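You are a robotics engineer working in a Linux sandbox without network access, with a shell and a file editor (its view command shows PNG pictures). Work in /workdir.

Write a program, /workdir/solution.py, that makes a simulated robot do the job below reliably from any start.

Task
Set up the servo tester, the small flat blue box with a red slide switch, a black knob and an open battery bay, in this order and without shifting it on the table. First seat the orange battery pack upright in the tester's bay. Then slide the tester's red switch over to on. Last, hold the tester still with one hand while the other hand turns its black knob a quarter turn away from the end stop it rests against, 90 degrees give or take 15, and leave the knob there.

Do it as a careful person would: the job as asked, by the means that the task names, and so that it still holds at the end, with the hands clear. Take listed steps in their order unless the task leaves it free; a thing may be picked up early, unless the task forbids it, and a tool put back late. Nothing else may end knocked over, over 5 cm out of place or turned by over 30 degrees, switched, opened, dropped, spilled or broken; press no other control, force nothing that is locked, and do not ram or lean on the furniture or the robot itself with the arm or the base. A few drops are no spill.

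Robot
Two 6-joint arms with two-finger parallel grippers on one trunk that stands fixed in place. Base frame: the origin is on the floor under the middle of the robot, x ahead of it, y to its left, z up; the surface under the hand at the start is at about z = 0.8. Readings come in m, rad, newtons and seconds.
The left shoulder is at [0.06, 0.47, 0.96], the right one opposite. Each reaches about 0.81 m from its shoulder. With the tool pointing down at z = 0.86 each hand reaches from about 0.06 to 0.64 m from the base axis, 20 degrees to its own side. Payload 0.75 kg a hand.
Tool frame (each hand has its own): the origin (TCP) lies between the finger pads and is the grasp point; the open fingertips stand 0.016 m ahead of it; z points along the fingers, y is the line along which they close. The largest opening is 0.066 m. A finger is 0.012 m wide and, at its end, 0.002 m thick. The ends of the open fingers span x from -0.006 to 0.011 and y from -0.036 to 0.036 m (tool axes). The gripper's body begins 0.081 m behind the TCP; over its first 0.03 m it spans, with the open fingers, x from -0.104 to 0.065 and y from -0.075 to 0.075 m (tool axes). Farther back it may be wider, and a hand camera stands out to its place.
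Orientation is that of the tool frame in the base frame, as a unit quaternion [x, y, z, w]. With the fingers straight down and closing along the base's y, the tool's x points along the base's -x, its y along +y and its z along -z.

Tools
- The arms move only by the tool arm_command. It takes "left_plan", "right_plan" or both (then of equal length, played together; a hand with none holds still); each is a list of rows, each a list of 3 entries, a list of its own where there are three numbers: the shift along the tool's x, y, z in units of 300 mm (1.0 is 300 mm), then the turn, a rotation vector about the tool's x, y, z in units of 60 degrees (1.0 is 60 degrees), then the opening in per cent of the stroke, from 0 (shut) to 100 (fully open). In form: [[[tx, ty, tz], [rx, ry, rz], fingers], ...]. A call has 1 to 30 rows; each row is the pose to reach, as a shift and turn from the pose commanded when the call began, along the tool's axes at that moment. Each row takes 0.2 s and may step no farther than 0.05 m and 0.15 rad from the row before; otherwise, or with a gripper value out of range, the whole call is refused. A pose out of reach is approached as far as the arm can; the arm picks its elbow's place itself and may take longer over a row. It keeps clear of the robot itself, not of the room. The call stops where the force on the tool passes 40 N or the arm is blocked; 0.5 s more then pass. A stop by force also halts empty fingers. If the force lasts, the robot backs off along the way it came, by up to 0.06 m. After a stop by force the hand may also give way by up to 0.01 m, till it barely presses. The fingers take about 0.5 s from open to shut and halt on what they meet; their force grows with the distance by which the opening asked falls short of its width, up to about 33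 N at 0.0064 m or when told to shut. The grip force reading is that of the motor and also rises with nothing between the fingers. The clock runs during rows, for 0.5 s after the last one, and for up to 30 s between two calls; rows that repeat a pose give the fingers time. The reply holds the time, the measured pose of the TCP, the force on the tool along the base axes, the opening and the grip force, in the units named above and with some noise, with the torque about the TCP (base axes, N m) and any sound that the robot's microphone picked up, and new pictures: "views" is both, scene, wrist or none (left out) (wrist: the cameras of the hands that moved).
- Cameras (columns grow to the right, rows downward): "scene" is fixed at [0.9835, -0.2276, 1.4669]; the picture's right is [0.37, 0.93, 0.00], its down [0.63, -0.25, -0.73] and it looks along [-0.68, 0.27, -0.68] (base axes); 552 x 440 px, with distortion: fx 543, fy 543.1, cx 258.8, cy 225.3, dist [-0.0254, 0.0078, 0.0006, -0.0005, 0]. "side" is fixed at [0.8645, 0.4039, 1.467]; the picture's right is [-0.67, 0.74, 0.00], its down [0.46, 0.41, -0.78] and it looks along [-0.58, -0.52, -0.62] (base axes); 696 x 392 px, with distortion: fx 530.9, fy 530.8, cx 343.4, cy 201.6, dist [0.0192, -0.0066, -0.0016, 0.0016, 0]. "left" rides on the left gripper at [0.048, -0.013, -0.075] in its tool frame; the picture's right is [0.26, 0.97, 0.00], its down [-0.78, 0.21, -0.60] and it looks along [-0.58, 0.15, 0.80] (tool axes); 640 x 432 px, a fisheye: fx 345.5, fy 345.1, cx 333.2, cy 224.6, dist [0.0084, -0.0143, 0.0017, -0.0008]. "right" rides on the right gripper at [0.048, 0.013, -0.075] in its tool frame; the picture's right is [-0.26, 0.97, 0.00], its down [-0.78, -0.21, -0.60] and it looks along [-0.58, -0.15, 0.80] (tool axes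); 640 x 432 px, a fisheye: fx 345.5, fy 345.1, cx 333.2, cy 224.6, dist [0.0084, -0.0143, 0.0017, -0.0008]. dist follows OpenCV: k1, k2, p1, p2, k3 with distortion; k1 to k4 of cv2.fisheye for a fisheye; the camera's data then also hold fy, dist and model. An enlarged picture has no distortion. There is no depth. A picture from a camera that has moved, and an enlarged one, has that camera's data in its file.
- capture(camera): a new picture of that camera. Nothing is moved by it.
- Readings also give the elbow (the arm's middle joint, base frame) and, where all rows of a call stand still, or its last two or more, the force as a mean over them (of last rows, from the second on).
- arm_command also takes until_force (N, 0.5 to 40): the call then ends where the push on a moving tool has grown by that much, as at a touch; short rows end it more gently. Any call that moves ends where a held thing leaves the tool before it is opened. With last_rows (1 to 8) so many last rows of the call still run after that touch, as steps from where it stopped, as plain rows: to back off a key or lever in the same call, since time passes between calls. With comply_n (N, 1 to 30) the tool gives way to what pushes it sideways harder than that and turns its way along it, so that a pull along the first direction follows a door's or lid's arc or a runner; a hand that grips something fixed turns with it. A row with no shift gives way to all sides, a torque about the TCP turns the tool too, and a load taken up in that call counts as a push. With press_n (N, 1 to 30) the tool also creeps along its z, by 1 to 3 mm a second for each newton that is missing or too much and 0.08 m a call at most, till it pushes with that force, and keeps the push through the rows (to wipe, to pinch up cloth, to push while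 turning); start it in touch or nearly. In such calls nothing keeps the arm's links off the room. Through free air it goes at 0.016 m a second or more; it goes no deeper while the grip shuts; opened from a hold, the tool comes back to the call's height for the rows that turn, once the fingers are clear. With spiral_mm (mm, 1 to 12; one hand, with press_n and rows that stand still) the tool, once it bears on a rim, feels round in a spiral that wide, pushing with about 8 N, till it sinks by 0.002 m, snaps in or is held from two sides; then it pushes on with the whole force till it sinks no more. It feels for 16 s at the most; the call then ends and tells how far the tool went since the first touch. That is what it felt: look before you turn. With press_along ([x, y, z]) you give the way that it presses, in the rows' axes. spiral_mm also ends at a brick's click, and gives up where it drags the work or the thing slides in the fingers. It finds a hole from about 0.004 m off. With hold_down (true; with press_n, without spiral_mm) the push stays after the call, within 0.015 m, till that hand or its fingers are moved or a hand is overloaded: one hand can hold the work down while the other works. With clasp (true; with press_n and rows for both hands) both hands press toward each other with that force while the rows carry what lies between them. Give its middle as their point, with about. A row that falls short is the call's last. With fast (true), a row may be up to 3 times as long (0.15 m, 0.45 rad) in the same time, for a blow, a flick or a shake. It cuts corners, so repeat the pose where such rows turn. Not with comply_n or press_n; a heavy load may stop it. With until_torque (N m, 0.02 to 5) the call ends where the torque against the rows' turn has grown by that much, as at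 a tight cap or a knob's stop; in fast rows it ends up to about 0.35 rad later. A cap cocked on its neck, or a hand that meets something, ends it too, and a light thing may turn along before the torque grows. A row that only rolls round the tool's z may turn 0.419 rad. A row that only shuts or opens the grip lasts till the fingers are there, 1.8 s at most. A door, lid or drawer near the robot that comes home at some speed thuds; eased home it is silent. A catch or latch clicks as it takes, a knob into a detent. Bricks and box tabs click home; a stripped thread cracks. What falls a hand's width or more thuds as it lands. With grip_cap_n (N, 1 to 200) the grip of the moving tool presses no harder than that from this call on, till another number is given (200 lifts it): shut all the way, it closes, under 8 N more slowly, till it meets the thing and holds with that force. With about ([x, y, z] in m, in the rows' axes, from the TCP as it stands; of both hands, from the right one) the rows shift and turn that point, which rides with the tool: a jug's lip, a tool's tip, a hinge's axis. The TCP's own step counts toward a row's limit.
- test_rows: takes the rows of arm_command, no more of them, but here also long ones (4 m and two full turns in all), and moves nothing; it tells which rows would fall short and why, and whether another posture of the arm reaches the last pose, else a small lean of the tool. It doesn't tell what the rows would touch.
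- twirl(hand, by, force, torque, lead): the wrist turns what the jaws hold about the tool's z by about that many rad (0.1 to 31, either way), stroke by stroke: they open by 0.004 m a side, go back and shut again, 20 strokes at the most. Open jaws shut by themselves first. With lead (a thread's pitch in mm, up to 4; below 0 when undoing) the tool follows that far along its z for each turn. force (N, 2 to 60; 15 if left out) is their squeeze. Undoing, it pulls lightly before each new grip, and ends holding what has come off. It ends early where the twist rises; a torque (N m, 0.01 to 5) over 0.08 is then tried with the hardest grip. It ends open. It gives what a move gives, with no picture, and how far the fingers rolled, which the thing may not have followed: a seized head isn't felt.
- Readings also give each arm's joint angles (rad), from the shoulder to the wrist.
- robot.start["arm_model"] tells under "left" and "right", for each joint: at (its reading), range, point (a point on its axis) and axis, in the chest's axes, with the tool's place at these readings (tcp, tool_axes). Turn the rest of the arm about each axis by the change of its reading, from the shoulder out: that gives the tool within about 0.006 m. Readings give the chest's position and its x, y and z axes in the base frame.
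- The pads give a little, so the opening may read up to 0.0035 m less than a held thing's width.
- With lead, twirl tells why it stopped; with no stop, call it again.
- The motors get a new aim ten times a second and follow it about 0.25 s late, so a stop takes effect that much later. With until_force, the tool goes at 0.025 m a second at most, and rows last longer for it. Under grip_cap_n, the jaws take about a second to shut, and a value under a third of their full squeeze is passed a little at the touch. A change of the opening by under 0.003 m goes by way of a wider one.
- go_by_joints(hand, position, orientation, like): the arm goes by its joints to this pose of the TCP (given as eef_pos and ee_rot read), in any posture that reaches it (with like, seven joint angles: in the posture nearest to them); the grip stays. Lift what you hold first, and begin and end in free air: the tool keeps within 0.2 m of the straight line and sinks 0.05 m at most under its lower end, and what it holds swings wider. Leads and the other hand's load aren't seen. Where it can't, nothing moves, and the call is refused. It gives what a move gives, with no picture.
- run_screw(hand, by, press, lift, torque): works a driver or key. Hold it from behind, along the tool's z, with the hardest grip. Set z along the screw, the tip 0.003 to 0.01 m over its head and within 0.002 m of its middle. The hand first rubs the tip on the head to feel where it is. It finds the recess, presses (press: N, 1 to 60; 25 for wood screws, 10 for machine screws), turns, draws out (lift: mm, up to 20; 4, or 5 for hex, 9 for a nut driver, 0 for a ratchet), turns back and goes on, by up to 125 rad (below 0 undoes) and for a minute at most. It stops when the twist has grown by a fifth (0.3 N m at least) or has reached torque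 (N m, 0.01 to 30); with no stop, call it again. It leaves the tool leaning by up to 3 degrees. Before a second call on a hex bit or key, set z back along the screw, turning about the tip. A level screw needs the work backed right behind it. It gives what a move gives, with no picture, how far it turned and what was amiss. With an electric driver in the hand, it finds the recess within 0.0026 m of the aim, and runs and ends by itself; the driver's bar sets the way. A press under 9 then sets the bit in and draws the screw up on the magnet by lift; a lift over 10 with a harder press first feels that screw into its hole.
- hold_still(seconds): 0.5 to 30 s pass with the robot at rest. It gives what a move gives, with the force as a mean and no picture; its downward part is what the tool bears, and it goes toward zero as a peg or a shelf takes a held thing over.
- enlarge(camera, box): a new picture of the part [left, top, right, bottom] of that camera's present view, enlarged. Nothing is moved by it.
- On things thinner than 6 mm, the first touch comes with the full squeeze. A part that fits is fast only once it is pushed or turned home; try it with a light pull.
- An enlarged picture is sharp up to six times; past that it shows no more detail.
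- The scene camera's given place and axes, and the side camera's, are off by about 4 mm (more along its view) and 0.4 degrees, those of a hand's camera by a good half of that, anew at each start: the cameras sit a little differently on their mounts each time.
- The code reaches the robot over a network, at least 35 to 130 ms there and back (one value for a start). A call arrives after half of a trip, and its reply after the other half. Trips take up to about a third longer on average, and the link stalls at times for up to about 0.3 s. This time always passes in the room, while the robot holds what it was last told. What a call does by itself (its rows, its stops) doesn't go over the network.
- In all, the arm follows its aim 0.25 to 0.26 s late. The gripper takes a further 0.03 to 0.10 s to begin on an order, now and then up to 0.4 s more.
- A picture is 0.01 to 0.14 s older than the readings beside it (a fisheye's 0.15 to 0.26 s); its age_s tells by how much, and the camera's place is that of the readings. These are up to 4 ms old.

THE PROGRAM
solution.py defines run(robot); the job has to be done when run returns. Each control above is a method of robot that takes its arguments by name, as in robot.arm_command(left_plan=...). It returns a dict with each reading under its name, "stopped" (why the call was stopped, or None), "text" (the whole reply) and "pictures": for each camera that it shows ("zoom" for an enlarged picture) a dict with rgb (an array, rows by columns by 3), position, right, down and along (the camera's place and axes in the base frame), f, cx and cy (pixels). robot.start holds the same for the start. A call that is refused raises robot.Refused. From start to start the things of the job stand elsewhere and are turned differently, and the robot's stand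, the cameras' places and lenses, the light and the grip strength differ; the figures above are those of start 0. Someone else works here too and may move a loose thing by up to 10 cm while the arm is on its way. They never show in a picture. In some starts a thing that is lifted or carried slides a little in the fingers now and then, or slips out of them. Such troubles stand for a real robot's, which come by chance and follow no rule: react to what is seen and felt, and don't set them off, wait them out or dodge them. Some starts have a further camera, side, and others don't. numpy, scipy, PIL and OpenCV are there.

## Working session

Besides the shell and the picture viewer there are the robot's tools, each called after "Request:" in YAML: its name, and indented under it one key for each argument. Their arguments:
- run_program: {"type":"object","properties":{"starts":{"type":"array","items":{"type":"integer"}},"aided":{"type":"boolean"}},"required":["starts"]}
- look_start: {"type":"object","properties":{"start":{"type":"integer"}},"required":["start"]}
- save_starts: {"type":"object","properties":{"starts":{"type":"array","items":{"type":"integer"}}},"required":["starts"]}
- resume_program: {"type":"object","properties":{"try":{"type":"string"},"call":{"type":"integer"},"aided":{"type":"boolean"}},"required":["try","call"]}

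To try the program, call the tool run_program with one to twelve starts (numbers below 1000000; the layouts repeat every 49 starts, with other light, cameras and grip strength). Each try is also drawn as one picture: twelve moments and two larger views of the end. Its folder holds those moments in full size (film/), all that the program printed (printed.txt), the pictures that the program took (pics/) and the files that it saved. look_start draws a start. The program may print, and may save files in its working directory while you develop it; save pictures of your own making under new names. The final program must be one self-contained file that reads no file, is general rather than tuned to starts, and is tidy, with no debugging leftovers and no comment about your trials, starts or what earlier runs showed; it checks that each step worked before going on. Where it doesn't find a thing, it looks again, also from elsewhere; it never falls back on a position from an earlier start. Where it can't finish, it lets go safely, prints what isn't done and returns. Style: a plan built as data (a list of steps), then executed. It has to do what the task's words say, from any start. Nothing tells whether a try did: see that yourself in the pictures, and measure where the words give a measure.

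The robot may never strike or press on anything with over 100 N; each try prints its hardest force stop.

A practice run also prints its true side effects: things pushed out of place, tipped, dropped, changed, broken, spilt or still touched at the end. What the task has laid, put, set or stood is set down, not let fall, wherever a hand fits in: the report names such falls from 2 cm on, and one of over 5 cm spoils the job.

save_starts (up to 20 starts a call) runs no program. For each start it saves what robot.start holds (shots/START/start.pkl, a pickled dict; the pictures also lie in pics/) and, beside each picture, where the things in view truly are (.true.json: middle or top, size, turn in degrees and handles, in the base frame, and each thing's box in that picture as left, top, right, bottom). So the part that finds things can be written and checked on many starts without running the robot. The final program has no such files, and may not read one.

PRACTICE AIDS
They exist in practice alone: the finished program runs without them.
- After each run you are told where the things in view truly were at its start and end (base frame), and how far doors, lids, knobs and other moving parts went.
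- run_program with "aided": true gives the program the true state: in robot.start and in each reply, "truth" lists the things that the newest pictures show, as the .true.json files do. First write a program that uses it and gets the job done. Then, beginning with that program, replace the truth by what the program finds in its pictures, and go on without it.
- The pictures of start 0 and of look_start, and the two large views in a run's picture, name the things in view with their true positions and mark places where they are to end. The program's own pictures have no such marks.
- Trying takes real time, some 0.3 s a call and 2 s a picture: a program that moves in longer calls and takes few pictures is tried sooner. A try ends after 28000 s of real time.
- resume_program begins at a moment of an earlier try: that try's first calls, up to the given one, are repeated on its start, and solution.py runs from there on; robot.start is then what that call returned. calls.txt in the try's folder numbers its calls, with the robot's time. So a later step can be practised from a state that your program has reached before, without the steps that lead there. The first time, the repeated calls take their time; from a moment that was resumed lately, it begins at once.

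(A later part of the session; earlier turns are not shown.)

```bash
cd /workdir/dev; cat geom.py arm.py
```

```text
import itertools
from collections import namedtuple

import cv2
import numpy as np
from scipy.linalg import block_diag
from scipy.spatial.distance import cdist
from scipy.spatial.transform import Rotation

MM = 0.001
TABLE = 0.8
UP = np.array([0.0, 0.0, 1.0])
rad, inv, norm = np.radians, np.linalg.inv, np.linalg.norm


# ------------------------------------------------------------------ geometry

def frame(p=(0, 0, 0), R=None):
    T = np.eye(4)
    T[:3, 3] = p
    if R is not None:
        T[:3, :3] = R
    return T


def turn(v):
    return Rotation.from_rotvec(v).as_matrix()


def rotvec(R):
    return Rotation.from_matrix(R).as_rotvec()


def carry(T, points):
    return np.asarray(points) @ T[:3, :3].T + T[:3, 3]


def unit(v):
    return v / np.maximum(norm(v, axis=-1, keepdims=True), 1e-12)


def wrap(angle):
    return (angle + np.pi) % (2 * np.pi) - np.pi


def heading(v):
    return np.arctan2(v[1], v[0])


def flat(x, y, yaw, z=TABLE):
    return frame([x, y, z], turn(UP * yaw))


def moved(T, shift=(0, 0, 0), spin=(0, 0, 0), pivot=None):
    """T turned about a pivot (its own origin if none), then shifted, both in base axes."""
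    R = turn(np.asarray(spin, float))
    pivot = T[:3, 3] if pivot is None else pivot
    return frame(pivot + R @ (T[:3, 3] - pivot) + shift, R @ T[:3, :3])


def blend(A, B, t):
    return moved(A, t * (B[:3, 3] - A[:3, 3]), t * rotvec(B[:3, :3] @ A[:3, :3].T))


def gap(A, B):
    return norm(A[:3, 3] - B[:3, 3]), norm(rotvec(A[:3, :3].T @ B[:3, :3]))


def lean(azimuth, tilt):
    """Tool axes with the fingers tilted from straight down toward an azimuth."""
    return turn(UP * azimuth) @ turn([0, np.pi - tilt, 0])


def block(centre, size):
    """Low and high corner, in metres, of a box given in millimetres."""
    return (np.array(centre) + np.outer([-0.5, 0.5], size)) * MM


def corners(box):
    return np.array(list(itertools.product(*box.T)))



def note(*a):  #DBG
    print(*a, flush=True)  #DBG
from vision import *
# ------------------------------------------------------------------ one arm

STROKE = 66 * MM
PAD = np.array([3.5, 0, 10]) * MM           # middle of the finger pads, in the tool frame
TIP = np.array([3.5, 0, 16.3]) * MM         # middle and half size of the shut fingertips' end
TIP_HALF = np.array([4.8, 2.9, 0]) * MM
CAMERA, GAZE = np.array([48, 0, -75]) * MM, 0.24    # the hand camera's place, and the slope of its best line of sight
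SAFE_HEIGHT = TABLE + 0.125                 # above this a hand, with or without the battery, clears everything
ELBOW_CRANK = np.arctan(0.2)                # the upper arm's line lies this far off the joints' zero
JOINT_STIFFNESS = np.array([136, 136, 136, 28, 40, 40])


class Trouble(Exception):
    """A step cannot go on as it was planned."""


def hand_shape(side, opening):
    """The gripper as spheres in the tool frame, from the fingertips back: rows of x, y, z and radius."""
    rows = []
    for z in (14.4, 9, 3, -5, -15, -28, -44, -64):
        back = 16.3 - z
        half = min(1.45 + 0.205 * back, 15)
        xs = np.linspace(max(-1.3 - 0.356 * back, -25) + half, 8.3 + 0.21 * back - half, 2 + (z > 5))
        rows += [(x, sign * (opening / 2 / MM + half), z, 1.2 * half) for x in xs for sign in (-1, 1)]
    rows += [(x, y, -96, 16.5) for x in (-14, 14) for y in np.linspace(-64, 64, 7)]
    rows += [(0, 0, z, 32) for z in (-130, -165, -200)]
    rows += [(-50, 0, -128, 20), (-90, 0, -120, 31), (54, 14.5 if side == 'right' else -14.5, -83, 15)]
    return np.array(rows) * MM


def placed(poses, shape):
    return shape[:, :3] @ np.swapaxes(poses[..., :3, :3], -1, -2) + poses[..., None, :3, 3]


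def lowest(poses, shape):
    return (placed(poses, shape)[..., 2] - shape[:, 3]).min(-1)


def raised(poses, height):
    return frame(UP * height) @ poses


def clearance(poses, shape, obstacles):
    """Least distance of the shape, at each pose, from the obstacles: pairs of a pose and a box."""
    result = np.full(poses.shape[:-2], np.inf)
    for pose, box in obstacles:
        beyond = np.abs(placed(inv(pose) @ poses, shape) - box.mean(0)) - (box[1] - box[0]) / 2
        distance = np.sqrt((np.maximum(beyond, 0) ** 2) @ np.ones(3))
        result = np.minimum(result, (distance - shape[:, 3]).min(-1))
    return result


def line(start, goal, step=25 * MM):
    """Poses along a straight move, closer together toward its ends."""
    distance, angle = gap(start, goal)
    count = int(1.5 * max(distance / step, angle / 0.11) + min(distance / (5 * MM), 2)) + 2
    return [blend(start, goal, s) for s in (1 - np.cos(np.linspace(0, np.pi, count + 1)[1:])) / 2]


class Linkage:
    """Kinematics in six angles: waist, shoulder, elbow bend, forearm roll, wrist pitch, wrist roll.

    The bias holds an offset for each angle, a shift of the whole arm and a turn of the tool."""

    def __init__(self, start, side):
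        model = start['arm_model'][side]
        points = np.array(model['point'])
        self.side = side
        self.shoulder = points[1] + np.round(start['chest position'], 3)
        self.upper, self.fore = norm(points[3] - points[1]), norm(points[5] - points[3])
        self.hand = norm(model['tcp'] - points[5])
        self.bias = np.zeros(12)
        self.shunned = []           # the tool's axes at moments of trouble; later plans keep away from them

    def wrist(self, poses):
        return poses[..., :3, 3] - self.hand * self.flange(poses)[..., 2] - self.shoulder - self.bias[6:9]

    def flange(self, poses):
        return poses[..., :3, :3] @ turn(-self.bias[9:])

    def joints(self, poses):
        w = self.wrist(poses)
        d, out = norm(w, axis=-1), unit(w * [1, 1, 0])
        bend = np.arccos(np.clip((d * d - self.upper ** 2 - self.fore ** 2) / (2 * self.upper * self.fore), -1, 1))
        lift = np.arccos(w[..., 2] / d) - np.arcsin(np.clip(self.fore * np.sin(bend) / d, -1, 1))
        c, s = np.cos(lift + bend)[..., None], np.sin(lift + bend)[..., None]
        M = np.stack([c * out - s * UP, np.cross(UP, out), s * out + c * UP], -2) @ self.flange(poses)
        return np.stack([np.arctan2(w[..., 1], w[..., 0]), lift, bend, np.arctan2(M[..., 1, 2], M[..., 0, 2]),
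                         np.arccos(np.clip(M[..., 2, 2], -1, 1)), np.arctan2(M[..., 2, 1], -M[..., 2, 0])],
                        -1) - self.bias[:6]

    def forward(self, q):
        q = q + self.bias[:6]
        upper = turn(UP * q[0]) @ turn([0, q[1], 0])
        fore = upper @ turn([0, q[2], 0])
        R = fore @ Rotation.from_euler('ZYZ', q[3:]).as_matrix()
        reach = self.upper * upper[:, 2] + self.fore * fore[:, 2] + self.hand * R[:, 2]
        return frame(self.shoulder + self.bias[6:9] + reach, R @ turn(self.bias[9:]))

    def jacobian(self, q):
        T = self.forward(q)
        nudged = [self.forward(q + step) for step in np.eye(6) * 1e-5]
        return np.array([np.r_[U[:3, 3] - T[:3, 3], rotvec(U[:3, :3] @ T[:3, :3].T)] for U in nudged]).T / 1e-5

    def outward(self, point):
        return heading(point - self.shoulder)

    def strain(self, poses):
        """How awkward each pose is for the arm; infinite near a joint's end or a straight joint."""
        _, lift, bend, roll, pitch, spin = np.moveaxis(self.joints(poses), -1, 0)
        tilt = np.arccos(np.clip(-poses[..., 2, 2], -1, 1))
        fine = (lift < 1.36) & (bend > 0.4) & (bend < 2.6) & (np.abs(roll) < 1.7)
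        fine &= (pitch > 0.3) & (pitch < 2.05) & (np.abs(spin) < 2.85)
        cost = (tilt ** 2 + 8 * np.maximum(0.9 - bend, 0) ** 2 + 120 * np.maximum(0.62 - bend, 0) ** 2
                + 40 * np.maximum(lift - 1.25, 0) ** 2 + 6 * np.maximum(0.6 - pitch, 0) ** 2 + 0.03 * spin ** 2)
        return np.where(fine, cost, np.inf)

    def drawn_in(self, pose):
        """The pose, drawn toward the shoulder as far as it takes to keep the elbow well bent."""
        w = self.wrist(pose)
        excess = norm(w[:2]) - np.sqrt((0.93 * (self.upper + self.fore)) ** 2 - w[2] ** 2)
        return moved(pose, -max(excess, 0) * unit(w * [1, 1, 0]))

    def vantage(self, pose, subject):
        """Where the hand, drawn back from the pose, has the subject in the clear part of its camera's picture."""
        pose = moved(pose, UP * 30 * MM - pose[:3, 2] * [120, 120, 60] * MM)
        x, y, z = carry(inv(pose), subject[:3, 3]) - CAMERA
        aside = pose[:3, :3] @ [x + GAZE * z, y / 2, 0] * [1, 1, 0]
        return self.drawn_in(moved(pose, unit(aside) * min(norm(aside), 50 * MM)))

    def aloft(self, pose):
        lack = SAFE_HEIGHT - lowest(pose, hand_shape(self.side, STROKE))
        return self.drawn_in(raised(pose, lack)) if lack > 0 else pose

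    def route(self, start, goal):
        """Poses that lead up from the start, across by the joints and down to the goal."""
        first, last = self.aloft(start), self.aloft(goal)
        a, b = self.joints(first), self.joints(last)
        distance, angle = gap(first, last)
        count = int(1.25 * max(distance / 0.04, angle / 0.12, np.abs(b - a).max() / 0.14)) + 2
        s = np.linspace(0, 1, count + 1)[1:]
        across = [self.aloft(self.forward(a + k * (b - a))) for k in s - 0.1 * np.sin(2 * np.pi * s)]
        return line(start, first) * (first is not start) + across + line(last, goal) * (last is not goal)

    def overhead(self, place):
        """A pose from which the hand's camera looks down on a place."""
        return self.drawn_in(frame([*place[:2], 1.02], lean(self.outward(place), rad(10))))

    @property
    def home(self):
        return self.overhead(np.array([0.33, 0.76 * self.shoulder[1], TABLE]))

    def spheres(self, poses, opening):
        """Hand and forearm at each pose, as rows of x, y, z and radius in the base frame."""
        shape, q = hand_shape(self.side, opening), self.joints(poses)
        wrist = self.shoulder + self.wrist(poses)
        slope = (q[..., 1] + q[..., 2])[..., None]
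        back = -np.sin(slope) * unit(self.wrist(poses) * [1, 1, 0]) - np.cos(slope) * UP
        forearm = wrist[..., None, :] + back[..., None, :] * np.array([[0.05], [0.1], [0.15]])
        centres = np.concatenate([placed(poses, shape), forearm], -2)
        radii = np.broadcast_to(np.r_[shape[:, 3], [35 * MM] * 3], centres.shape[:-1])
        return np.concatenate([centres, radii[..., None]], -1)


class Friction:
    """How far each joint rests from its command: a sag, less a drag in the direction of its last move."""

    def __init__(self, linkage):
        self.linkage = linkage
        self.terms = np.array([[0, 27, 6, 0, 1, 0], [2, 20, 7, 2.5, 3, 2.5]]).T * 1e-3
        self.bounds = self.terms + np.multiply.outer([-1, 1], self.terms * [0, 0.6] + [0.014, 0.001])
        self.doubt = np.array([np.diag([sag, drag]) ** 2 for sag, drag in
                               zip([1, 3, 3, 2, 2, 2], [1, 3, 2, 1.5, 1.5, 1.5])]) * 1e-6

    def weights(self, q, way):
        load = np.ones(6)
        load[1] = norm((self.linkage.forward(q)[:3, 3] - self.linkage.shoulder)[:2]) / 0.5
        return np.c_[load, -way * load]

    def lag(self, q, way=np.zeros(6)):
        return (self.terms * self.weights(q, way)).sum(1)

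    def learn(self, q, way, miss, travel):
        """Kalman update from a free move's miss; the sag is the less certain, the more the posture changed."""
        self.doubt[:, 0, 0] += (np.array([1, 2, 3, 6, 5, 6]) * 1e-3 * min(0.15 + 2 * travel, 1)) ** 2
        h = self.weights(q, way) * np.abs(way)[:, None]
        pull = np.einsum('jab,jb->ja', self.doubt, h)
        gain = pull / ((pull * h).sum(1) + 2.5e-3 ** 2)[:, None]
        self.terms = np.clip(self.terms + gain * np.clip(miss, -0.015, 0.015)[:, None], *self.bounds)
        self.doubt -= gain[:, :, None] * pull[:, None]


class Arm(Linkage):
    """Moves one arm precisely: it learns the joints' friction from the readings and their bias from its camera.

    Both arms share the latest readings, and the aims: the joint angles last commanded, which any stop voids."""

    def __init__(self, robot, side, readings, aims):
        super().__init__(robot.start, side)
        self.robot, self.readings, self.aims = robot, readings, aims
        self.plain = Linkage(robot.start, side)
        self.forget()
        self.friction = Friction(self.plain)
        self.grip, self.heard = STROKE, ''
        picture = robot.start['pictures'][side]
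        view = View(picture, camera_pose(picture), spread(3 * MM, rad(0.15)))
        fit([view], [Body([('finger', finger_outline(self.opening), None)], self.read)], 10 * MM)
        self.mount = inv(self.read) @ view.pose

    @property
    def read(self):
        return frame(self.readings[self.side + '_eef_pos'],
                     Rotation.from_quat(self.readings[self.side + '_ee_rot']).as_matrix())

    @property
    def q(self):
        """The joints' readings, refined by the finer reading of the tool's place."""
        mirror = 1 if self.side == 'right' else -1
        q = np.delete(self.readings[self.side + '_joint angles'], 2) * [mirror, 1, 1, mirror, 1, mirror]
        q[1:3] += ELBOW_CRANK, -ELBOW_CRANK
        return q + np.linalg.pinv(self.plain.jacobian(q)[:3]) @ (self.read - self.plain.forward(q))[:3, 3]

    @property
    def pose(self):
        return self.forward(self.q)

    @property
    def slack(self):
        """The command under which the arm stays where it is and presses on nothing."""
        return self.q - self.friction.lag(self.q)

    @property
    def opening(self):
        return self.readings[self.side + '_opening']

    def forget(self):
        self.bias = np.zeros(12)
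        self.doubt = np.diag(np.repeat([0.012, 0.03, 9 * MM, 0.004], [2, 4, 3, 3]) ** 2)

    def bias_effect(self):
        return np.c_[self.jacobian(self.q), block_diag(np.eye(3), self.pose[:3, :3])]

    def snap(self):
        self.doubt[6:, 6:] += spread(0.5 * MM, 0.003)
        return self.robot.capture(camera=self.side)['pictures'][self.side]

    def view(self, picture, blinds):
        """The hand camera's picture, placed as well as the arm's bias is known."""
        effect = self.bias_effect()
        return View(picture, self.pose @ self.mount, effect @ self.doubt @ effect.T, self.pose[:3, 3], blinds)

    def learn(self, view):
        """Kalman update of the bias from a fitted view of this hand's camera."""
        gain = self.doubt @ self.bias_effect().T @ inv(view.prior_doubt)
        self.bias += gain @ view.drift()
        self.doubt += gain @ (view.doubt - view.prior_doubt) @ gain.T
        self.bias[6:9] += (view.pose @ inv(self.mount) - self.pose)[:3, 3]

    @property
    def settled(self):
        return self.side in self.aims

    def commanded(self):
        """The joint angles last commanded. Where they are not known, a move to where the arm stands settles them."""
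        if not self.settled:
            aim = self.slack
            pose = self.plain.forward(aim)
            self.readings.update(self.robot.go_by_joints(
                hand=self.side, position=pose[:3, 3].tolist(), like=list(self.readings[self.side + '_joint angles']),
                orientation=Rotation.from_matrix(pose[:3, :3]).as_quat().tolist()))
            self.aims[self.side] = aim
        return self.aims[self.side]

    def send(self, aims, **options):
        """Commands the joint angles one after the other; tells whether all went through without a stop."""
        rows, at = [], self.commanded()
        for aim in aims:
            distance, angle = gap(self.plain.forward(at), self.plain.forward(aim))
            count = int(max(distance / 0.046, angle / 0.138, np.abs(aim - at).max() / 0.2)) + 1
            rows += [at + (aim - at) * (k + 1) / count for k in range(count)]
            at = aim
        for batch in np.array_split(rows, (len(rows) + 29) // 30):
            steps = [inv(self.plain.forward(self.commanded())) @ self.plain.forward(aim) for aim in batch]
            plan = [[(D[:3, 3] / 0.3).tolist(), (rotvec(D[:3, :3]) / rad(60)).tolist(), 100 * self.grip / STROKE]
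                    for D in steps]
            reply = self.robot.arm_command(**{self.side + '_plan': plan}, **options)
            self.readings.update(reply)
            if reply['stopped'] or 'reach' in reply['text']: note('   !!', self.side, reply['stopped'], [l for l in reply['text'].split('\n') if 'reach' in l])  #DBG
            self.aims[self.side], self.heard = batch[-1], str(reply.get('heard'))
            if reply['stopped']:
                self.aims.clear()
                return False
        return True

    def follow(self, poses, free=True):
        """Runs through the poses with each joint led by its friction, then eases the lead so that nothing creeps.

        What a move through free air misses by teaches the friction."""
        lag, start = self.friction.lag, self.q
        aims, at, way = [], start, np.zeros(6)
        for q in self.joints(np.array(poses)):
            before, way = way, np.where(np.abs(q - at) > 4e-4, np.sign(q - at), way)
            if np.abs(lag(at, way) - lag(at, before)).max() > 5e-3:
                aims.append(at - lag(at, way))
            aims.append(q - lag(q, way))
            at = q
        done = self.send(aims + aims[-1:] * 2 + [at - lag(at)])
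        if done and free:
            self.friction.learn(at, way, self.q - at, norm(at - start))
        note('   %5.1f %s n%2d way %s miss %s mm %s terms %s' % (self.readings['clock'], self.side[0], len(aims), ''.join('-0+'[int(w) + 1] for w in way), np.round((self.q - at) * 1e3).astype(int), np.round((self.pose - poses[-1])[:3, 3] * 1e3, 1), np.round(self.friction.terms * 1e3).astype(int).tolist()))  #DBG
        return done

    def move(self, goal, within=1.0, tries=4):
        """Goes straight to the goal and corrects until the fingertips are within so many metres of it."""
        for _ in range(tries):
            if self.follow(line(self.pose, goal)) and self.miss(goal) < within:
                break

    def miss(self, goal):
        """The fingertips' distance from the goal, of which height counts half."""
        return norm((carry(self.pose, TIP) - carry(goal, TIP)) * [1, 1, 0.5])

    def travel(self, goal, go_on=lambda: True):
        """Goes to the goal over the top of everything, as long as the function says to go on."""
        for _ in range(8):
            if self.follow(self.route(self.pose, goal)) and self.miss(goal) < 15 * MM or not go_on():
                return
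            self.aims.pop(self.side, None)
        raise Trouble(f'the {self.side} hand does not get where it should')

    def reach(self, goal):
        """Travels to the goal unless the hand is near it already."""
        if self.miss(goal) > 30 * MM or gap(self.pose, goal)[1] > rad(15):
            self.travel(goal)

    def park(self):
        self.reach(self.home)

    def set_grip(self, opening, force=200):
        self.grip = min(opening, STROKE)
        self.send([self.commanded()] * 2, grip_cap_n=force)

    def lead(self, force):
        """How far each joint's command must run ahead for the hand to press down with the force."""
        return self.jacobian(self.q)[2] * -force / JOINT_STIFFNESS

    def press(self, force):
        """Leans down on what is just under the hand, and stays so."""
        start = self.q - self.friction.lag(self.q, np.eye(6)[1])
        self.send([start + self.lead(force) * s for s in (0, 0.2, 0.4, 0.6, 0.8, 1, 1)])
        note('   press', self.side, 'lead', np.round(self.lead(force) * 1e3), 'e', np.round((self.q - self.commanded()) * 1e3), self.readings[self.side + '_ft_force'])  #DBG

    def ease(self):
        """Takes off whatever the arm presses with."""
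        self.send([self.slack])
```

```bash
cd /workdir/dev; cat plan.py bench.py
```

```text
from arm import *
# ------------------------------------------------------------------ choosing grasps and touches

LEAD = block([0, 36, 36], [20, 44, 38])     # where the plugged-in lead arches over the case
SWITCH_ON = SWITCH + [SWITCH_TRAVEL, 0, 0]
FIXTURES = [(np.eye(4), block([500, 0, 750], [2000, 2000, 100])), (np.eye(4), block([0, 0, 860], [420, 1300, 110]))]
SEAT = frame([BAY.mean(0)[0], BAY.mean(0)[1], BAY_FLOOR + PACK[1, 2]])
SEATED = PACK + SEAT[:3, 3]
KNOB_GRIP = np.r_[KNOB.mean(0)[:2], 28.5 * MM]
PACK_GRIP = np.array([0, 0, 21 * MM])
KNOB_OPENING, PACK_OPENING = 34 * MM, 48 * MM
PUSH_HEIGHT, PUSH_GAP = 23 * MM, 2.5 * MM
HOVER = 20 * MM
SHORT = 2.5 * MM                            # a press begins this far above what it presses on
REGRASP = 2.0                               # price of setting the battery down to grasp it anew
SHUN = 0.5                                  # price of a pose like one at which there was trouble
APART = 12 * MM                             # least room between the two arms

Carry = namedtuple('Carry', 'arm grasp width goal')
Turn = namedtuple('Turn', 'arm start stroke holder hold')


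def tool_at(point, axes, tool_point=PAD):
    """Tool poses that put a point of the tool on a point in the room."""
    poses = np.tile(np.eye(4), np.broadcast_shapes(np.shape(point)[:-1], axes.shape[:-2]) + (1, 1))
    poses[..., :3, :3], poses[..., :3, 3] = axes, point - (axes @ np.asarray(tool_point)[..., None])[..., 0]
    return poses


def obstacles_on(tester, *boxes):
    return [(tester, box) for box in (LEAD, *boxes)] + FIXTURES


def pose_cost(arm, poses, opening, obstacles, wanted, least=2 * MM):
    """Strain at the poses and just above them, plus a price for scant room and for what has gone wrong before."""
    cost = np.maximum(arm.strain(poses), arm.strain(raised(poses, HOVER)))
    for axes in arm.shunned:
        cost += SHUN * (np.abs(poses[..., :3, :3] - axes).max((-2, -1)) < 0.25)
    live = np.isfinite(cost)
    room = clearance(poses[live], hand_shape(arm.side, opening), obstacles)
    cost[live] += np.where(room < least, np.inf, 3 * np.maximum(1 - room / wanted, 0) ** 2)
    return cost


def entry(arm, pose, tester):
    """Poses on the hand's way from its vantage to just above the pose."""
    return np.array([blend(arm.vantage(pose, tester), raised(pose, HOVER), s) for s in np.linspace(0, 1, 5)])


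def can_enter(arm, pose, opening, tester):
    way = np.concatenate([[arm.aloft(arm.vantage(pose, tester))], entry(arm, pose, tester), [raised(pose, HOVER / 2)]])
    room = clearance(way, hand_shape(arm.side, opening), [(tester, SEATED), (tester, LEAD)])
    return room[:2].min() > 12 * MM and room.min() > 0 and np.isfinite(arm.strain(way)).all()


def pack_grasps():
    """Tool poses in the battery's frame, and the width that each grips."""
    axes = np.array([lean(rad(azimuth), rad(tilt)) for azimuth in (0, 90, 180, 270) for tilt in range(-90, 91, 6)])
    return tool_at(PACK_GRIP, axes), np.abs(axes[:, :, 1]) @ (PACK[1] - PACK[0])


def seats(tester):
    return np.array([tester @ SEAT @ frame(R=turn(UP * yaw)) for yaw in (0, np.pi)])


def plan_carry(arms, tester, pack, find_spots, held=None):
    """The first of the fewest, easiest moves that take the battery to its seat, and whether it ends there.

    Only if no single move will do are the spots asked for, where the battery can be set down between two."""
    grasps, widths = pack_grasps()
    if held:
        grasps, widths = np.concatenate([[held.grasp], grasps]), np.r_[held.width, widths]
    obstacles = [(tester, box) for box in (LEAD, BAY, CASE, KNOB, SWITCH)] + FIXTURES[1:]

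    def costs(places, height=0.0):
        poses = places[:, None] @ grasps
        return np.hstack([np.maximum(pose_cost(arm, poses, PACK_OPENING, obstacles, 12 * MM), arm.strain(raised(poses, height)))
                          + np.where(clearance(poses, hand_shape(arm.side, PACK_OPENING), FIXTURES[:1]) < MM, np.inf, 0)
                          for arm in arms])

    first = costs(pack[None])[0]
    if held:
        first = np.where(np.arange(len(first)) == arms.index(held.arm) * len(grasps), 0, np.inf)
    places = seats(tester)
    cost, to_go = 1.5 * costs(places, 40 * MM), np.zeros(2)
    if (first + cost).min() > 2 * REGRASP:
        rests = RESTS[:1] if pack[2, 2] > 0.7 else [RESTS[0], (-PACK[0] @ np.abs(pack[2, :3]), pack[:3, :3])]
        spots = np.array([frame([x, y, TABLE + height], turn(UP * rad(yaw)) @ R)
                          for x, y in find_spots() for height, R in rests for yaw in range(0, 360, 15)])
        places, cost = np.concatenate([places, spots]), np.vstack([cost, costs(spots)])
        to_go = np.r_[to_go, np.full(len(spots), np.inf)]
        for _ in range(3):
            to_go[2:] = (cost[2:] + (cost + to_go[:, None]).min(0)).min(1) + REGRASP
    total = first + cost + to_go[:, None]
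    place, choice = np.unravel_index(total.argmin(), total.shape)
    if not np.isfinite(total[place, choice]):
        raise Trouble('no hand can bring the battery pack from where it is to the bay')
    k, g = divmod(choice, len(grasps))
    note('carry cost %.1f' % total.min(), describe(arms[k], pack @ grasps[g]), '>', describe(arms[k], places[place] @ grasps[g]), 'width', widths[g], 'seat' if place < 2 else places[place][:2, 3])  #DBG
    return Carry(arms[k], grasps[g], widths[g], places[place]), place < 2


def touches(arm, points, azimuths, tilts, rolls, aside=0.0):
    """Tool poses that put on each point the lowest edge of the shut fingertips, or of the one so far aside.

    With them comes a price for each lean."""
    outward = arm.outward(points.mean(0))
    azimuth, tilt, roll = rad(np.array(list(itertools.product(azimuths, tilts, rolls)))).T
    axes = Rotation.from_euler('ZYZ', np.c_[outward + azimuth, np.pi - tilt, roll]).as_matrix()
    edge = TIP + [0, aside, 0] + TIP_HALF * np.clip(-4 * axes[:, 2], -1, 1)
    return tool_at(points[:, None], axes, edge), 0.27 * azimuth ** 2 + 0.15 * roll ** 2


def plan_slide(arms, tester, at):
    """Hand, opening and pose that put a fingertip just behind the switch's cap, to push it to on.

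    Wide open, the fingers can reach past the battery pack on both sides."""
    way, across, cap = tester[:3, 0], tester[:3, 1], SWITCH + [at, 0, 0]
    point = carry(tester, [[cap[0, 0], cap.mean(0)[1], PUSH_HEIGHT]])
    options = []
    for arm, aside in itertools.product(arms, (0, STROKE / 2, -STROKE / 2)):
        (poses,), price = touches(arm, point, range(-72, 73, 8), range(4, 61, 4), range(-90, 91, 15), aside)
        live, opening = np.isfinite(arm.strain(poses)), 2 * abs(aside)
        poses, price, shape = poses[live], price[live], hand_shape(arm.side, opening)
        poses[:, :3, 3] += np.outer(poses[:, :3, 2] @ across, across * 4 * MM)
        for _ in range(30):
            lack = PUSH_GAP - clearance(poses, shape[:20], [(tester, cap)])
            poses[:, :3, 3] -= np.outer(np.maximum(lack, 0), way)
        ends = np.array([poses, frame(way * (SWITCH_TRAVEL - at + 2 * PUSH_GAP)) @ poses])
        cost = pose_cost(arm, ends, opening, obstacles_on(tester, BAY, SEATED, KNOB), 10 * MM).max(0) + price
        cost += 5 * np.maximum(1 - clearance(ends[1], shape, [(tester, CASE)]) / (3.5 * MM), 0)
        cost += 2.5 * np.minimum(poses[:, :3, 2] @ way, 0) ** 2 + 0.3 * bool(aside)
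        options += [(c, arm, opening, pose) for c, pose in zip(cost, poses) if np.isfinite(c)]
    for cost, arm, opening, pose in sorted(options, key=lambda option: option[0]):
        if can_enter(arm, pose, opening, tester):
            note('slide cost %.1f' % cost, describe(arm, pose), opening, 'z', np.round((inv(tester) @ pose)[:3, 2], 2), 'tips', np.round(carry(inv(tester) @ pose, TIP + np.outer([-1, 1], [0, opening / 2, 0])) * 1e3).tolist(), 'room %.0f' % (1e3 * clearance(pose, hand_shape(arm.side, opening), obstacles_on(tester, BAY, SEATED, KNOB))))  #DBG
            return arm, opening, pose
    raise Trouble('no hand can reach the switch')


def hold_options(arm, tester):
    """Costs and tool poses, cheapest first, for pressing on the top panel or on a corner of the bay's rim."""
    points = np.array([(x, y, PANEL / MM) for x in np.linspace(-58, 58, 15) for y in np.linspace(-39, 39, 12)]) * MM
    spots, dot = tool_at(carry(tester, points), np.eye(3), np.zeros(3)), np.zeros((1, 4))
    price = 0.3 * ((points[:, :2] / CASE[1, :2]) ** 4).sum(1) + (clearance(spots, dot, [(tester, DISPLAY)]) < 4 * MM)
    free = clearance(spots, dot, obstacles_on(tester, BAY, KNOB, SWITCH_ON)) > 8 * MM
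    rim = corners(BAY + np.outer([1, -1], [2.2 * MM, 2.2 * MM, 0]))[1::2]
    poses, lean_price = touches(arm, carry(tester, np.vstack([points[free], rim])) + UP * SHORT,
                                range(-75, 76, 15), (10, 20, 30, 40, 48, 54, 60), (-80, -40, -20, 0, 20, 40, 80))
    cost = pose_cost(arm, poses, 0, obstacles_on(tester, KNOB, SWITCH_ON), 10 * MM, 3 * MM)
    cost += np.r_[price[free], np.full(len(rim), 1.2)][:, None] + lean_price
    poses, cost, shape = poses[np.isfinite(cost)], cost[np.isfinite(cost)], hand_shape(arm.side, 0)
    room = np.minimum(clearance(poses, shape, [(tester, BAY), (tester, SEATED)]),
                      clearance(poses, shape[12:], [(tester, CASE)]) + 2 * MM)
    cost += np.where(room < 0, np.inf, 1.5 * np.maximum(1 - room / (8 * MM), 0) ** 2)
    order = np.argsort(cost)[:np.isfinite(cost).sum()]
    return cost[order], poses[order]


def swung(pose, pivot, angle, count):
    """Poses from the given one on, turned about an upright axis by up to the angle."""
    return np.array([moved(pose, spin=UP * angle * s, pivot=pivot) for s in np.linspace(0, 1, count)])


def knob_options(arm, tester, angle):
    """Unlike ways, cheapest first, to turn the knob in equal strokes: cost, first pose and angle of a stroke."""
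    point, step = carry(tester, KNOB_GRIP), rad(7.5)
    leans = list(itertools.product(range(-48, 61, 4), range(-16, 17, 8)))
    azimuths = arm.outward(point) + np.sign(angle) * step * np.arange(-24, 25)
    grid = tool_at(point, turn(np.outer(azimuths, UP)) @ np.array(
        [[turn([rad(bank), 0, 0]) @ lean(0, rad(tilt))] for tilt, bank in leans]))
    shape = hand_shape(arm.side, KNOB_OPENING)
    grid[..., 2, 3] += np.maximum(TABLE + PANEL + 2.5 * MM - lowest(grid, shape[:20]), 0)
    cost = pose_cost(arm, grid, KNOB_OPENING, obstacles_on(tester, BAY, SEATED, SWITCH_ON), 10 * MM)
    cost += [[0.8 * (bank / 16) ** 2] for _, bank in leans]
    options = []
    for span in (12, 6, 4, 3, 2):
        worst = np.lib.stride_tricks.sliding_window_view(cost, span + 1, 1).max(2)
        worst += 0.7 * (np.ceil(abs(angle) / (span * step) - 0.05) - 1)
        for _ in range(25):
            i, j = np.unravel_index(worst.argmin(), worst.shape)
            if np.isfinite(worst[i, j]):
                options.append((worst[i, j], grid[i, j], np.sign(angle) * span * step))
                worst[np.abs(grid[:, :-span] - grid[i, j]).max((2, 3)) < 0.2] = np.inf
    return sorted(options, key=lambda option: option[0])


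def separation(swept, candidates):
    """Least distance between a set of spheres and each of the candidates' sets."""
    swept = swept.reshape(-1, 4)
    distance = cdist(candidates[..., :3].reshape(-1, 3), swept[:, :3]) - swept[:, 3]
    return (distance.min(1).reshape(candidates.shape[:2]) - candidates[..., 3]).min(1)


def plan_turn(arms, tester, angle):
    """The easiest pairing of one hand turning the knob with the other hand holding the tester down."""
    best = np.inf, None
    for arm, other in (arms, arms[::-1]):
        options = knob_options(arm, tester, angle)
        if not options:
            continue
        hold_cost, holds = hold_options(other, tester)
        if not len(holds):
            continue
        bulk = other.spheres(holds, 0)
        for cost, start, stroke in options:
            if cost + hold_cost[0] > best[0] or not can_enter(arm, start, KNOB_OPENING, tester):
                continue
            arc = swung(start, carry(tester, KNOB_GRIP), stroke, 5)
            way_in = np.concatenate([arm.route(arm.home, arm.vantage(start, tester))[-2::-3], entry(arm, start, tester)[::2]])
            swept = arm.spheres(np.concatenate([arc, raised(arc[::2], HOVER), way_in]), KNOB_OPENING)
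            for batch in np.array_split(np.arange(len(holds)), len(holds) // 100 + 1):
                batch = batch[cost + hold_cost[batch] < best[0]]
                if len(batch):
                    batch = batch[separation(swept[[0, 4], -23:], bulk[batch, -23:]) > APART]
                if len(batch):
                    apart = separation(swept, bulk[batch])
                    total = cost + hold_cost[batch] + 4 * np.maximum(1 - apart / (3 * APART), 0) ** 2
                    for k in np.argsort(total):
                        if total[k] < best[0] and apart[k] > APART and can_enter(other, holds[batch[k]], 0, tester):
                            best = total[k], Turn(arm, start, stroke, other, holds[batch[k]])
    if best[1] is None:
        raise Trouble('the two hands cannot both reach the tester')
    note('turn cost %.1f' % best[0], describe(best[1].arm, best[1].start), round(np.degrees(best[1].stroke)), 'hold', describe(best[1].holder, best[1].hold), np.round(carry(inv(tester) @ best[1].hold, TIP) * 1e3))  #DBG
    return best[1]


def describe(arm, T):  #DBG
    q = arm.joints(T)  #DBG
    return '%s tilt%2.0f bank%3.0f bend%.2f lift%.2f' % (arm.side[0], np.degrees(np.arccos(min(1, -T[2, 2]))), np.degrees(np.arcsin(T[2, 1])), q[2], q[1])  #DBG
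from plan import *
# ------------------------------------------------------------------ keeping track of the things

GOOD = 0.3                                  # least quality of a fit that is believed
LOOKOUTS = [(0.3, 0.05), (0.36, 0.3), (0.5, 0.2)]   # where a hand looks from, mirrored for the right one


class Bench:
    """What is known of the tester, its controls and the battery pack, kept up to date from pictures."""

    def __init__(self, robot, arms):
        self.robot, self.arms = robot, arms
        pictures = robot.start['pictures']
        self.cameras = {name: View(pictures[name], camera_pose(pictures[name]))
                        for name in ('scene', 'side') if name in pictures}
        self.tester = self.pack = None
        self.pointer = self.end_stop = None     # direction of the knob's pointer, now and when first seen
        self.seated, self.slid = False, 0.0

    def bodies(self):
        return [Body(TESTER_PARTS, self.tester), Body(SWITCH_PARTS, self.tester @ frame([self.slid, 0, 0]))]

    def pack_in_bay(self):
        return [Body([(None, None, SEATED)], self.tester)] if self.seated else []

    def hands(self):
        return np.vstack([arm.spheres(arm.pose, arm.opening) for arm in self.arms])

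    def overviews(self):
        """Names and pictures of the fixed cameras, then of the hands' cameras from several places."""
        for name, camera in self.cameras.items():
            yield name, View(self.robot.capture(camera=name)['pictures'][name], camera.pose, blinds=self.hands())
        for arm in self.arms:
            for other in self.arms:
                other.park()
            for x, y in LOOKOUTS:
                arm.travel(arm.overhead(np.array([x, y * np.sign(arm.shoulder[1]), TABLE])))
                yield arm.side, View(arm.snap(), arm.pose @ arm.mount, blinds=self.hands())

    def closeups(self, point, radius, names=None):
        """Enlarged pictures of a place from the fixed cameras that have it in view."""
        views = []
        for name in names or self.cameras:
            camera = self.cameras[name]
            middle, half = camera.project(point), camera.picture['f'] * radius / norm(point - camera.pose[:3, 3])
            if camera.inside(middle, -half / 3):
                box = np.clip([middle - half, middle + half], 0, camera.rgb.shape[1::-1]).astype(int).ravel()
                picture = self.robot.enlarge(camera=name, box=box.tolist())['pictures']['zoom']
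                views.append(View(picture, camera.pose, blinds=self.hands()))
        return views

    def closer(self, name, view, point, radius):
        return (self.closeups(point, radius, [name]) if name in self.cameras else []) or [view]

    def find_tester(self):
        """Finds the tester anywhere on the table, and makes the fixed cameras agree on where it is."""
        found = {}
        for count, (name, view) in enumerate(self.overviews(), 1):
            rough = spot_tester(view)
            if rough is not None:
                view, = self.closer(name, view, rough[:3, 3] + UP * PANEL, 90 * MM)
                view = View(view.picture, view.pose, spread(4 * MM, rad(0.4)), blinds=self.hands())
                tester = Body(TESTER_PARTS, rough, on_table(20 * MM, rad(10)))
                if quality(fit([view], [tester], 10 * MM)) > GOOD + 0.1:
                    found[name] = tester.pose, view.pose
                note('tester in', name, '%.2f' % quality(fit([view], [tester], MM)), show(tester.pose))  #DBG
            if found and count >= len(self.cameras):
                break
        else:
            raise Trouble('the tester is not to be seen')
        poses = [tester for tester, _ in found.values()]
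        self.tester = blend(poses[0], poses[-1], 0.5)
        for name in found.keys() & self.cameras.keys():
            self.cameras[name].pose = self.tester @ inv(found[name][0]) @ found[name][1]

    def find_pack(self):
        """Finds the battery pack standing or lying anywhere on the table."""
        for name, overview in self.overviews():
            options = [(GOOD + 0.1, None, None)]
            for place in blobs(overview, is_orange(overview.rgb), TABLE + 0.025, 3e-4, 5e-3):
                view, = self.closer(name, overview, place, 70 * MM)
                options.append((*fit_resting_pack(view, place, self.bodies()), view))
                note('pack in', name, '%.2f' % options[-1][0], options[-1][1] is not None and show(options[-1][1]))  #DBG
                if options[-1][0] > 2 * GOOD:
                    break
            _, pose, view = max(options, key=lambda option: option[0])
            if view:
                standing = pose[2, 2] > 0.7
                self.pack = pose if standing else foot_down([view] + self.closeups(pose[:3, 3], 70 * MM), pose)
                keep('found', [view], [Body(PACK_PARTS, self.pack)])  #DBG
                return
        raise Trouble('the battery pack is not to be seen')

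    def inspect(self):
        """Looks at the tester closely with the fixed cameras, notes where it is and gives the pictures."""
        views = self.closeups(self.tester[:3, 3] + UP * 35 * MM, 90 * MM)
        tester = Body(TESTER_PARTS, self.tester, on_table(4 * MM, rad(3)))
        tally = fit(views, [tester] + self.pack_in_bay(), 6 * MM)[:, 0]
        note('inspect', tally.tolist(), show(inv(self.tester) @ tester.pose))  #DBG
        if quality(tally) > GOOD:
            self.tester = tester.pose
        elif tally[:, 1].sum() > 60:
            raise Trouble('the tester is not where it was')
        return views

    def read_controls(self, views):
        """Notes how the switch and the knob stand, as far as the pictures show them."""
        slid = switch_in(views, self.tester, self.bodies()[:1] + self.pack_in_bay())
        point = carry(self.tester, [POINTER])
        angles = [pointer_in(view, self.tester) for view in views if not view.hidden(point, self.pack_in_bay())[0]]
        angles = [angle for angle in angles if angle is not None]
        note('controls', slid if slid is None else round(slid * 1e3, 1), np.round(np.degrees(angles), 1))  #DBG
        if slid is not None:
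            self.slid = slid
        if angles:
            self.pointer = np.median([DIAL_MIDDLE + wrap(angle - DIAL_MIDDLE) for angle in angles])
        if self.end_stop is None:
            self.end_stop = self.pointer

    def review(self):
        """Brings everything up to date while the hands are out of the way."""
        views = self.inspect()
        seat = seats(self.tester)[0]
        pack = Body(PACK_PARTS, seat, spread([1.5 * MM, 1.5 * MM, 4 * MM], rad(3)))
        tally = fit(views, [pack] + self.bodies(), 6 * MM)[:, 0]
        distance, angle = gap(seat, pack.pose)
        note('seated?', tally.tolist(), show(inv(seat) @ pack.pose))  #DBG
        keep('review', views, [pack] + self.bodies())  #DBG
        if tally[:, 1].sum() > 15:
            self.seated = quality(tally) > GOOD and distance < 4 * MM and angle < rad(8)
        if self.seated:
            self.pack = seat
        self.read_controls(views)

    def register(self, arm, bodies, target):
        """Fits a new picture of the hand's camera to the bodies that a function makes.

        Gives the picture and the tally and pose of one of them; a fit too far from what was expected counts nothing."""
        picture, options = arm.snap(), []
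        for guided in (False, True):
            view, things = arm.view(picture, self.hands()), bodies()
            apparent = search(view, things[target].parts, [things[target].pose], 27 * MM)[1] if guided else None
            if apparent is not None:
                view.pose = moved(view.pose, (things[target].pose - apparent)[:3, 3])
            tally = fit([view], things, 10 * MM)[0, target]
            surprise = view.drift() @ inv(view.prior_doubt) @ view.drift()
            options.append((view, tally * [surprise < 120, 1], things[target].pose))
        note('sight', arm.side, ['%.2f' % quality(o[1]) for o in options], tally, np.round(view.drift() * [1e3, 1e3, 1e3, 57, 57, 57], 1), 'surprise %.0f' % surprise, 'sd', np.round(np.sqrt(np.diag(view.doubt))[:3] * 1e3, 1), 'pack', show(inv(things[-1].prior) @ things[-1].pose))  #DBG
        keep('sight', [view], things)  #DBG
        return max(options, key=lambda option: quality(option[1]))

    def sight_tester(self, arm):
        """Calibrates the arm on the tester and gives its camera's picture in a list, which is empty if it shows too little.

        Where the picture leaves a doubt, the fixed cameras make sure that the tester is still in its place."""
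        view, tally, _ = self.register(arm, lambda: self.bodies() + self.pack_in_bay(), 0)
        if quality(tally) < GOOD:
            self.inspect()
        if quality(tally) < 0.7 * GOOD:
            return []
        arm.learn(view)
        return [view]

    def sight_pack(self, arm, doubt):
        """Measures where the resting battery is, as the hand's camera sees it."""
        view, tally, pack = self.register(arm, lambda: self.bodies() + [Body(PACK_PARTS, self.pack, doubt)], 2)
        if quality(tally) < GOOD:
            raise Trouble('the battery pack is not where it was')
        arm.learn(view)
        self.pack = pack

    def track_pack(self, arm, expected):
        """Measures with every camera where the battery in the hand is, which may have sagged or swung in the fingers."""
        picture, closeups, options = arm.snap(), self.closeups(expected[:3, 3] - UP * 25 * MM, 90 * MM), []
        for sag, swing in itertools.product((0, 6 * MM), (0, -0.15, 0.15)):
            view, guess = arm.view(picture, self.hands()), moved(expected, -UP * sag, arm.pose[:3, 1] * swing)
            pack = Body(PACK_PARTS, guess, spread(4 * MM, rad(6)))
            options.append((fit([view] + closeups, [pack] + self.bodies(), 6 * MM), view, pack))
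        tally, view, pack = max(options, key=lambda option: option[0][:, 0, 0].sum())
        note('track', [o[0][:, 0, 0].sum().item() for o in options], tally[:, 0].tolist(), 'tester', tally[:, 1].tolist(), show(inv(expected) @ pack.pose), 'sd', np.round(np.sqrt(np.diag(pack.doubt)) * [1e3, 1e3, 1e3, 57, 57, 57], 1), 'view', np.round(view.drift() * [1e3, 1e3, 1e3, 57, 57, 57], 1))  #DBG
        keep('track', [view] + closeups, [pack] + self.bodies())  #DBG
        if tally[1:, 1, 1].sum() > 150 and quality(tally[1:, 1]) < GOOD:
            raise Trouble('the tester is not where it was')
        if quality(tally[:, 0]) < GOOD:
            raise Trouble('the battery pack is not in the hand as it should be')
        arm.learn(view)
        self.pack = pack.pose

    def free_spots(self):
        """Places within both hands' reach where the table is bare, with no lead across it."""
        spots = np.array([flat(x, y, 0) for x in (0.36, 0.42, 0.48) for y in (-0.12, -0.06, 0, 0.06, 0.12)])
        spots = spots[clearance(spots, np.zeros((1, 4)), [(self.tester, CASE), (self.tester, LEAD)]) > 60 * MM]
        patch = np.array([(x, y, 0) for x in range(-30, 31) for y in range(-30, 31) if np.hypot(x, y) < 30]) * MM
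        bare = np.ones(len(spots), bool)
        for view in self.closeups(spots[:, :3, 3].mean(0), 0.2, ['scene']):
            colours = view.colours(view.project(spots[:, None, :3, 3] + patch))
            bare = (colours[..., 1] < 0.62 * colours[..., 0]).sum(1) < 5
        note('spots', spots[:, :2, 3].tolist(), bare)  #DBG
        return spots[bare if bare.any() else slice(None), :2, 3]
```

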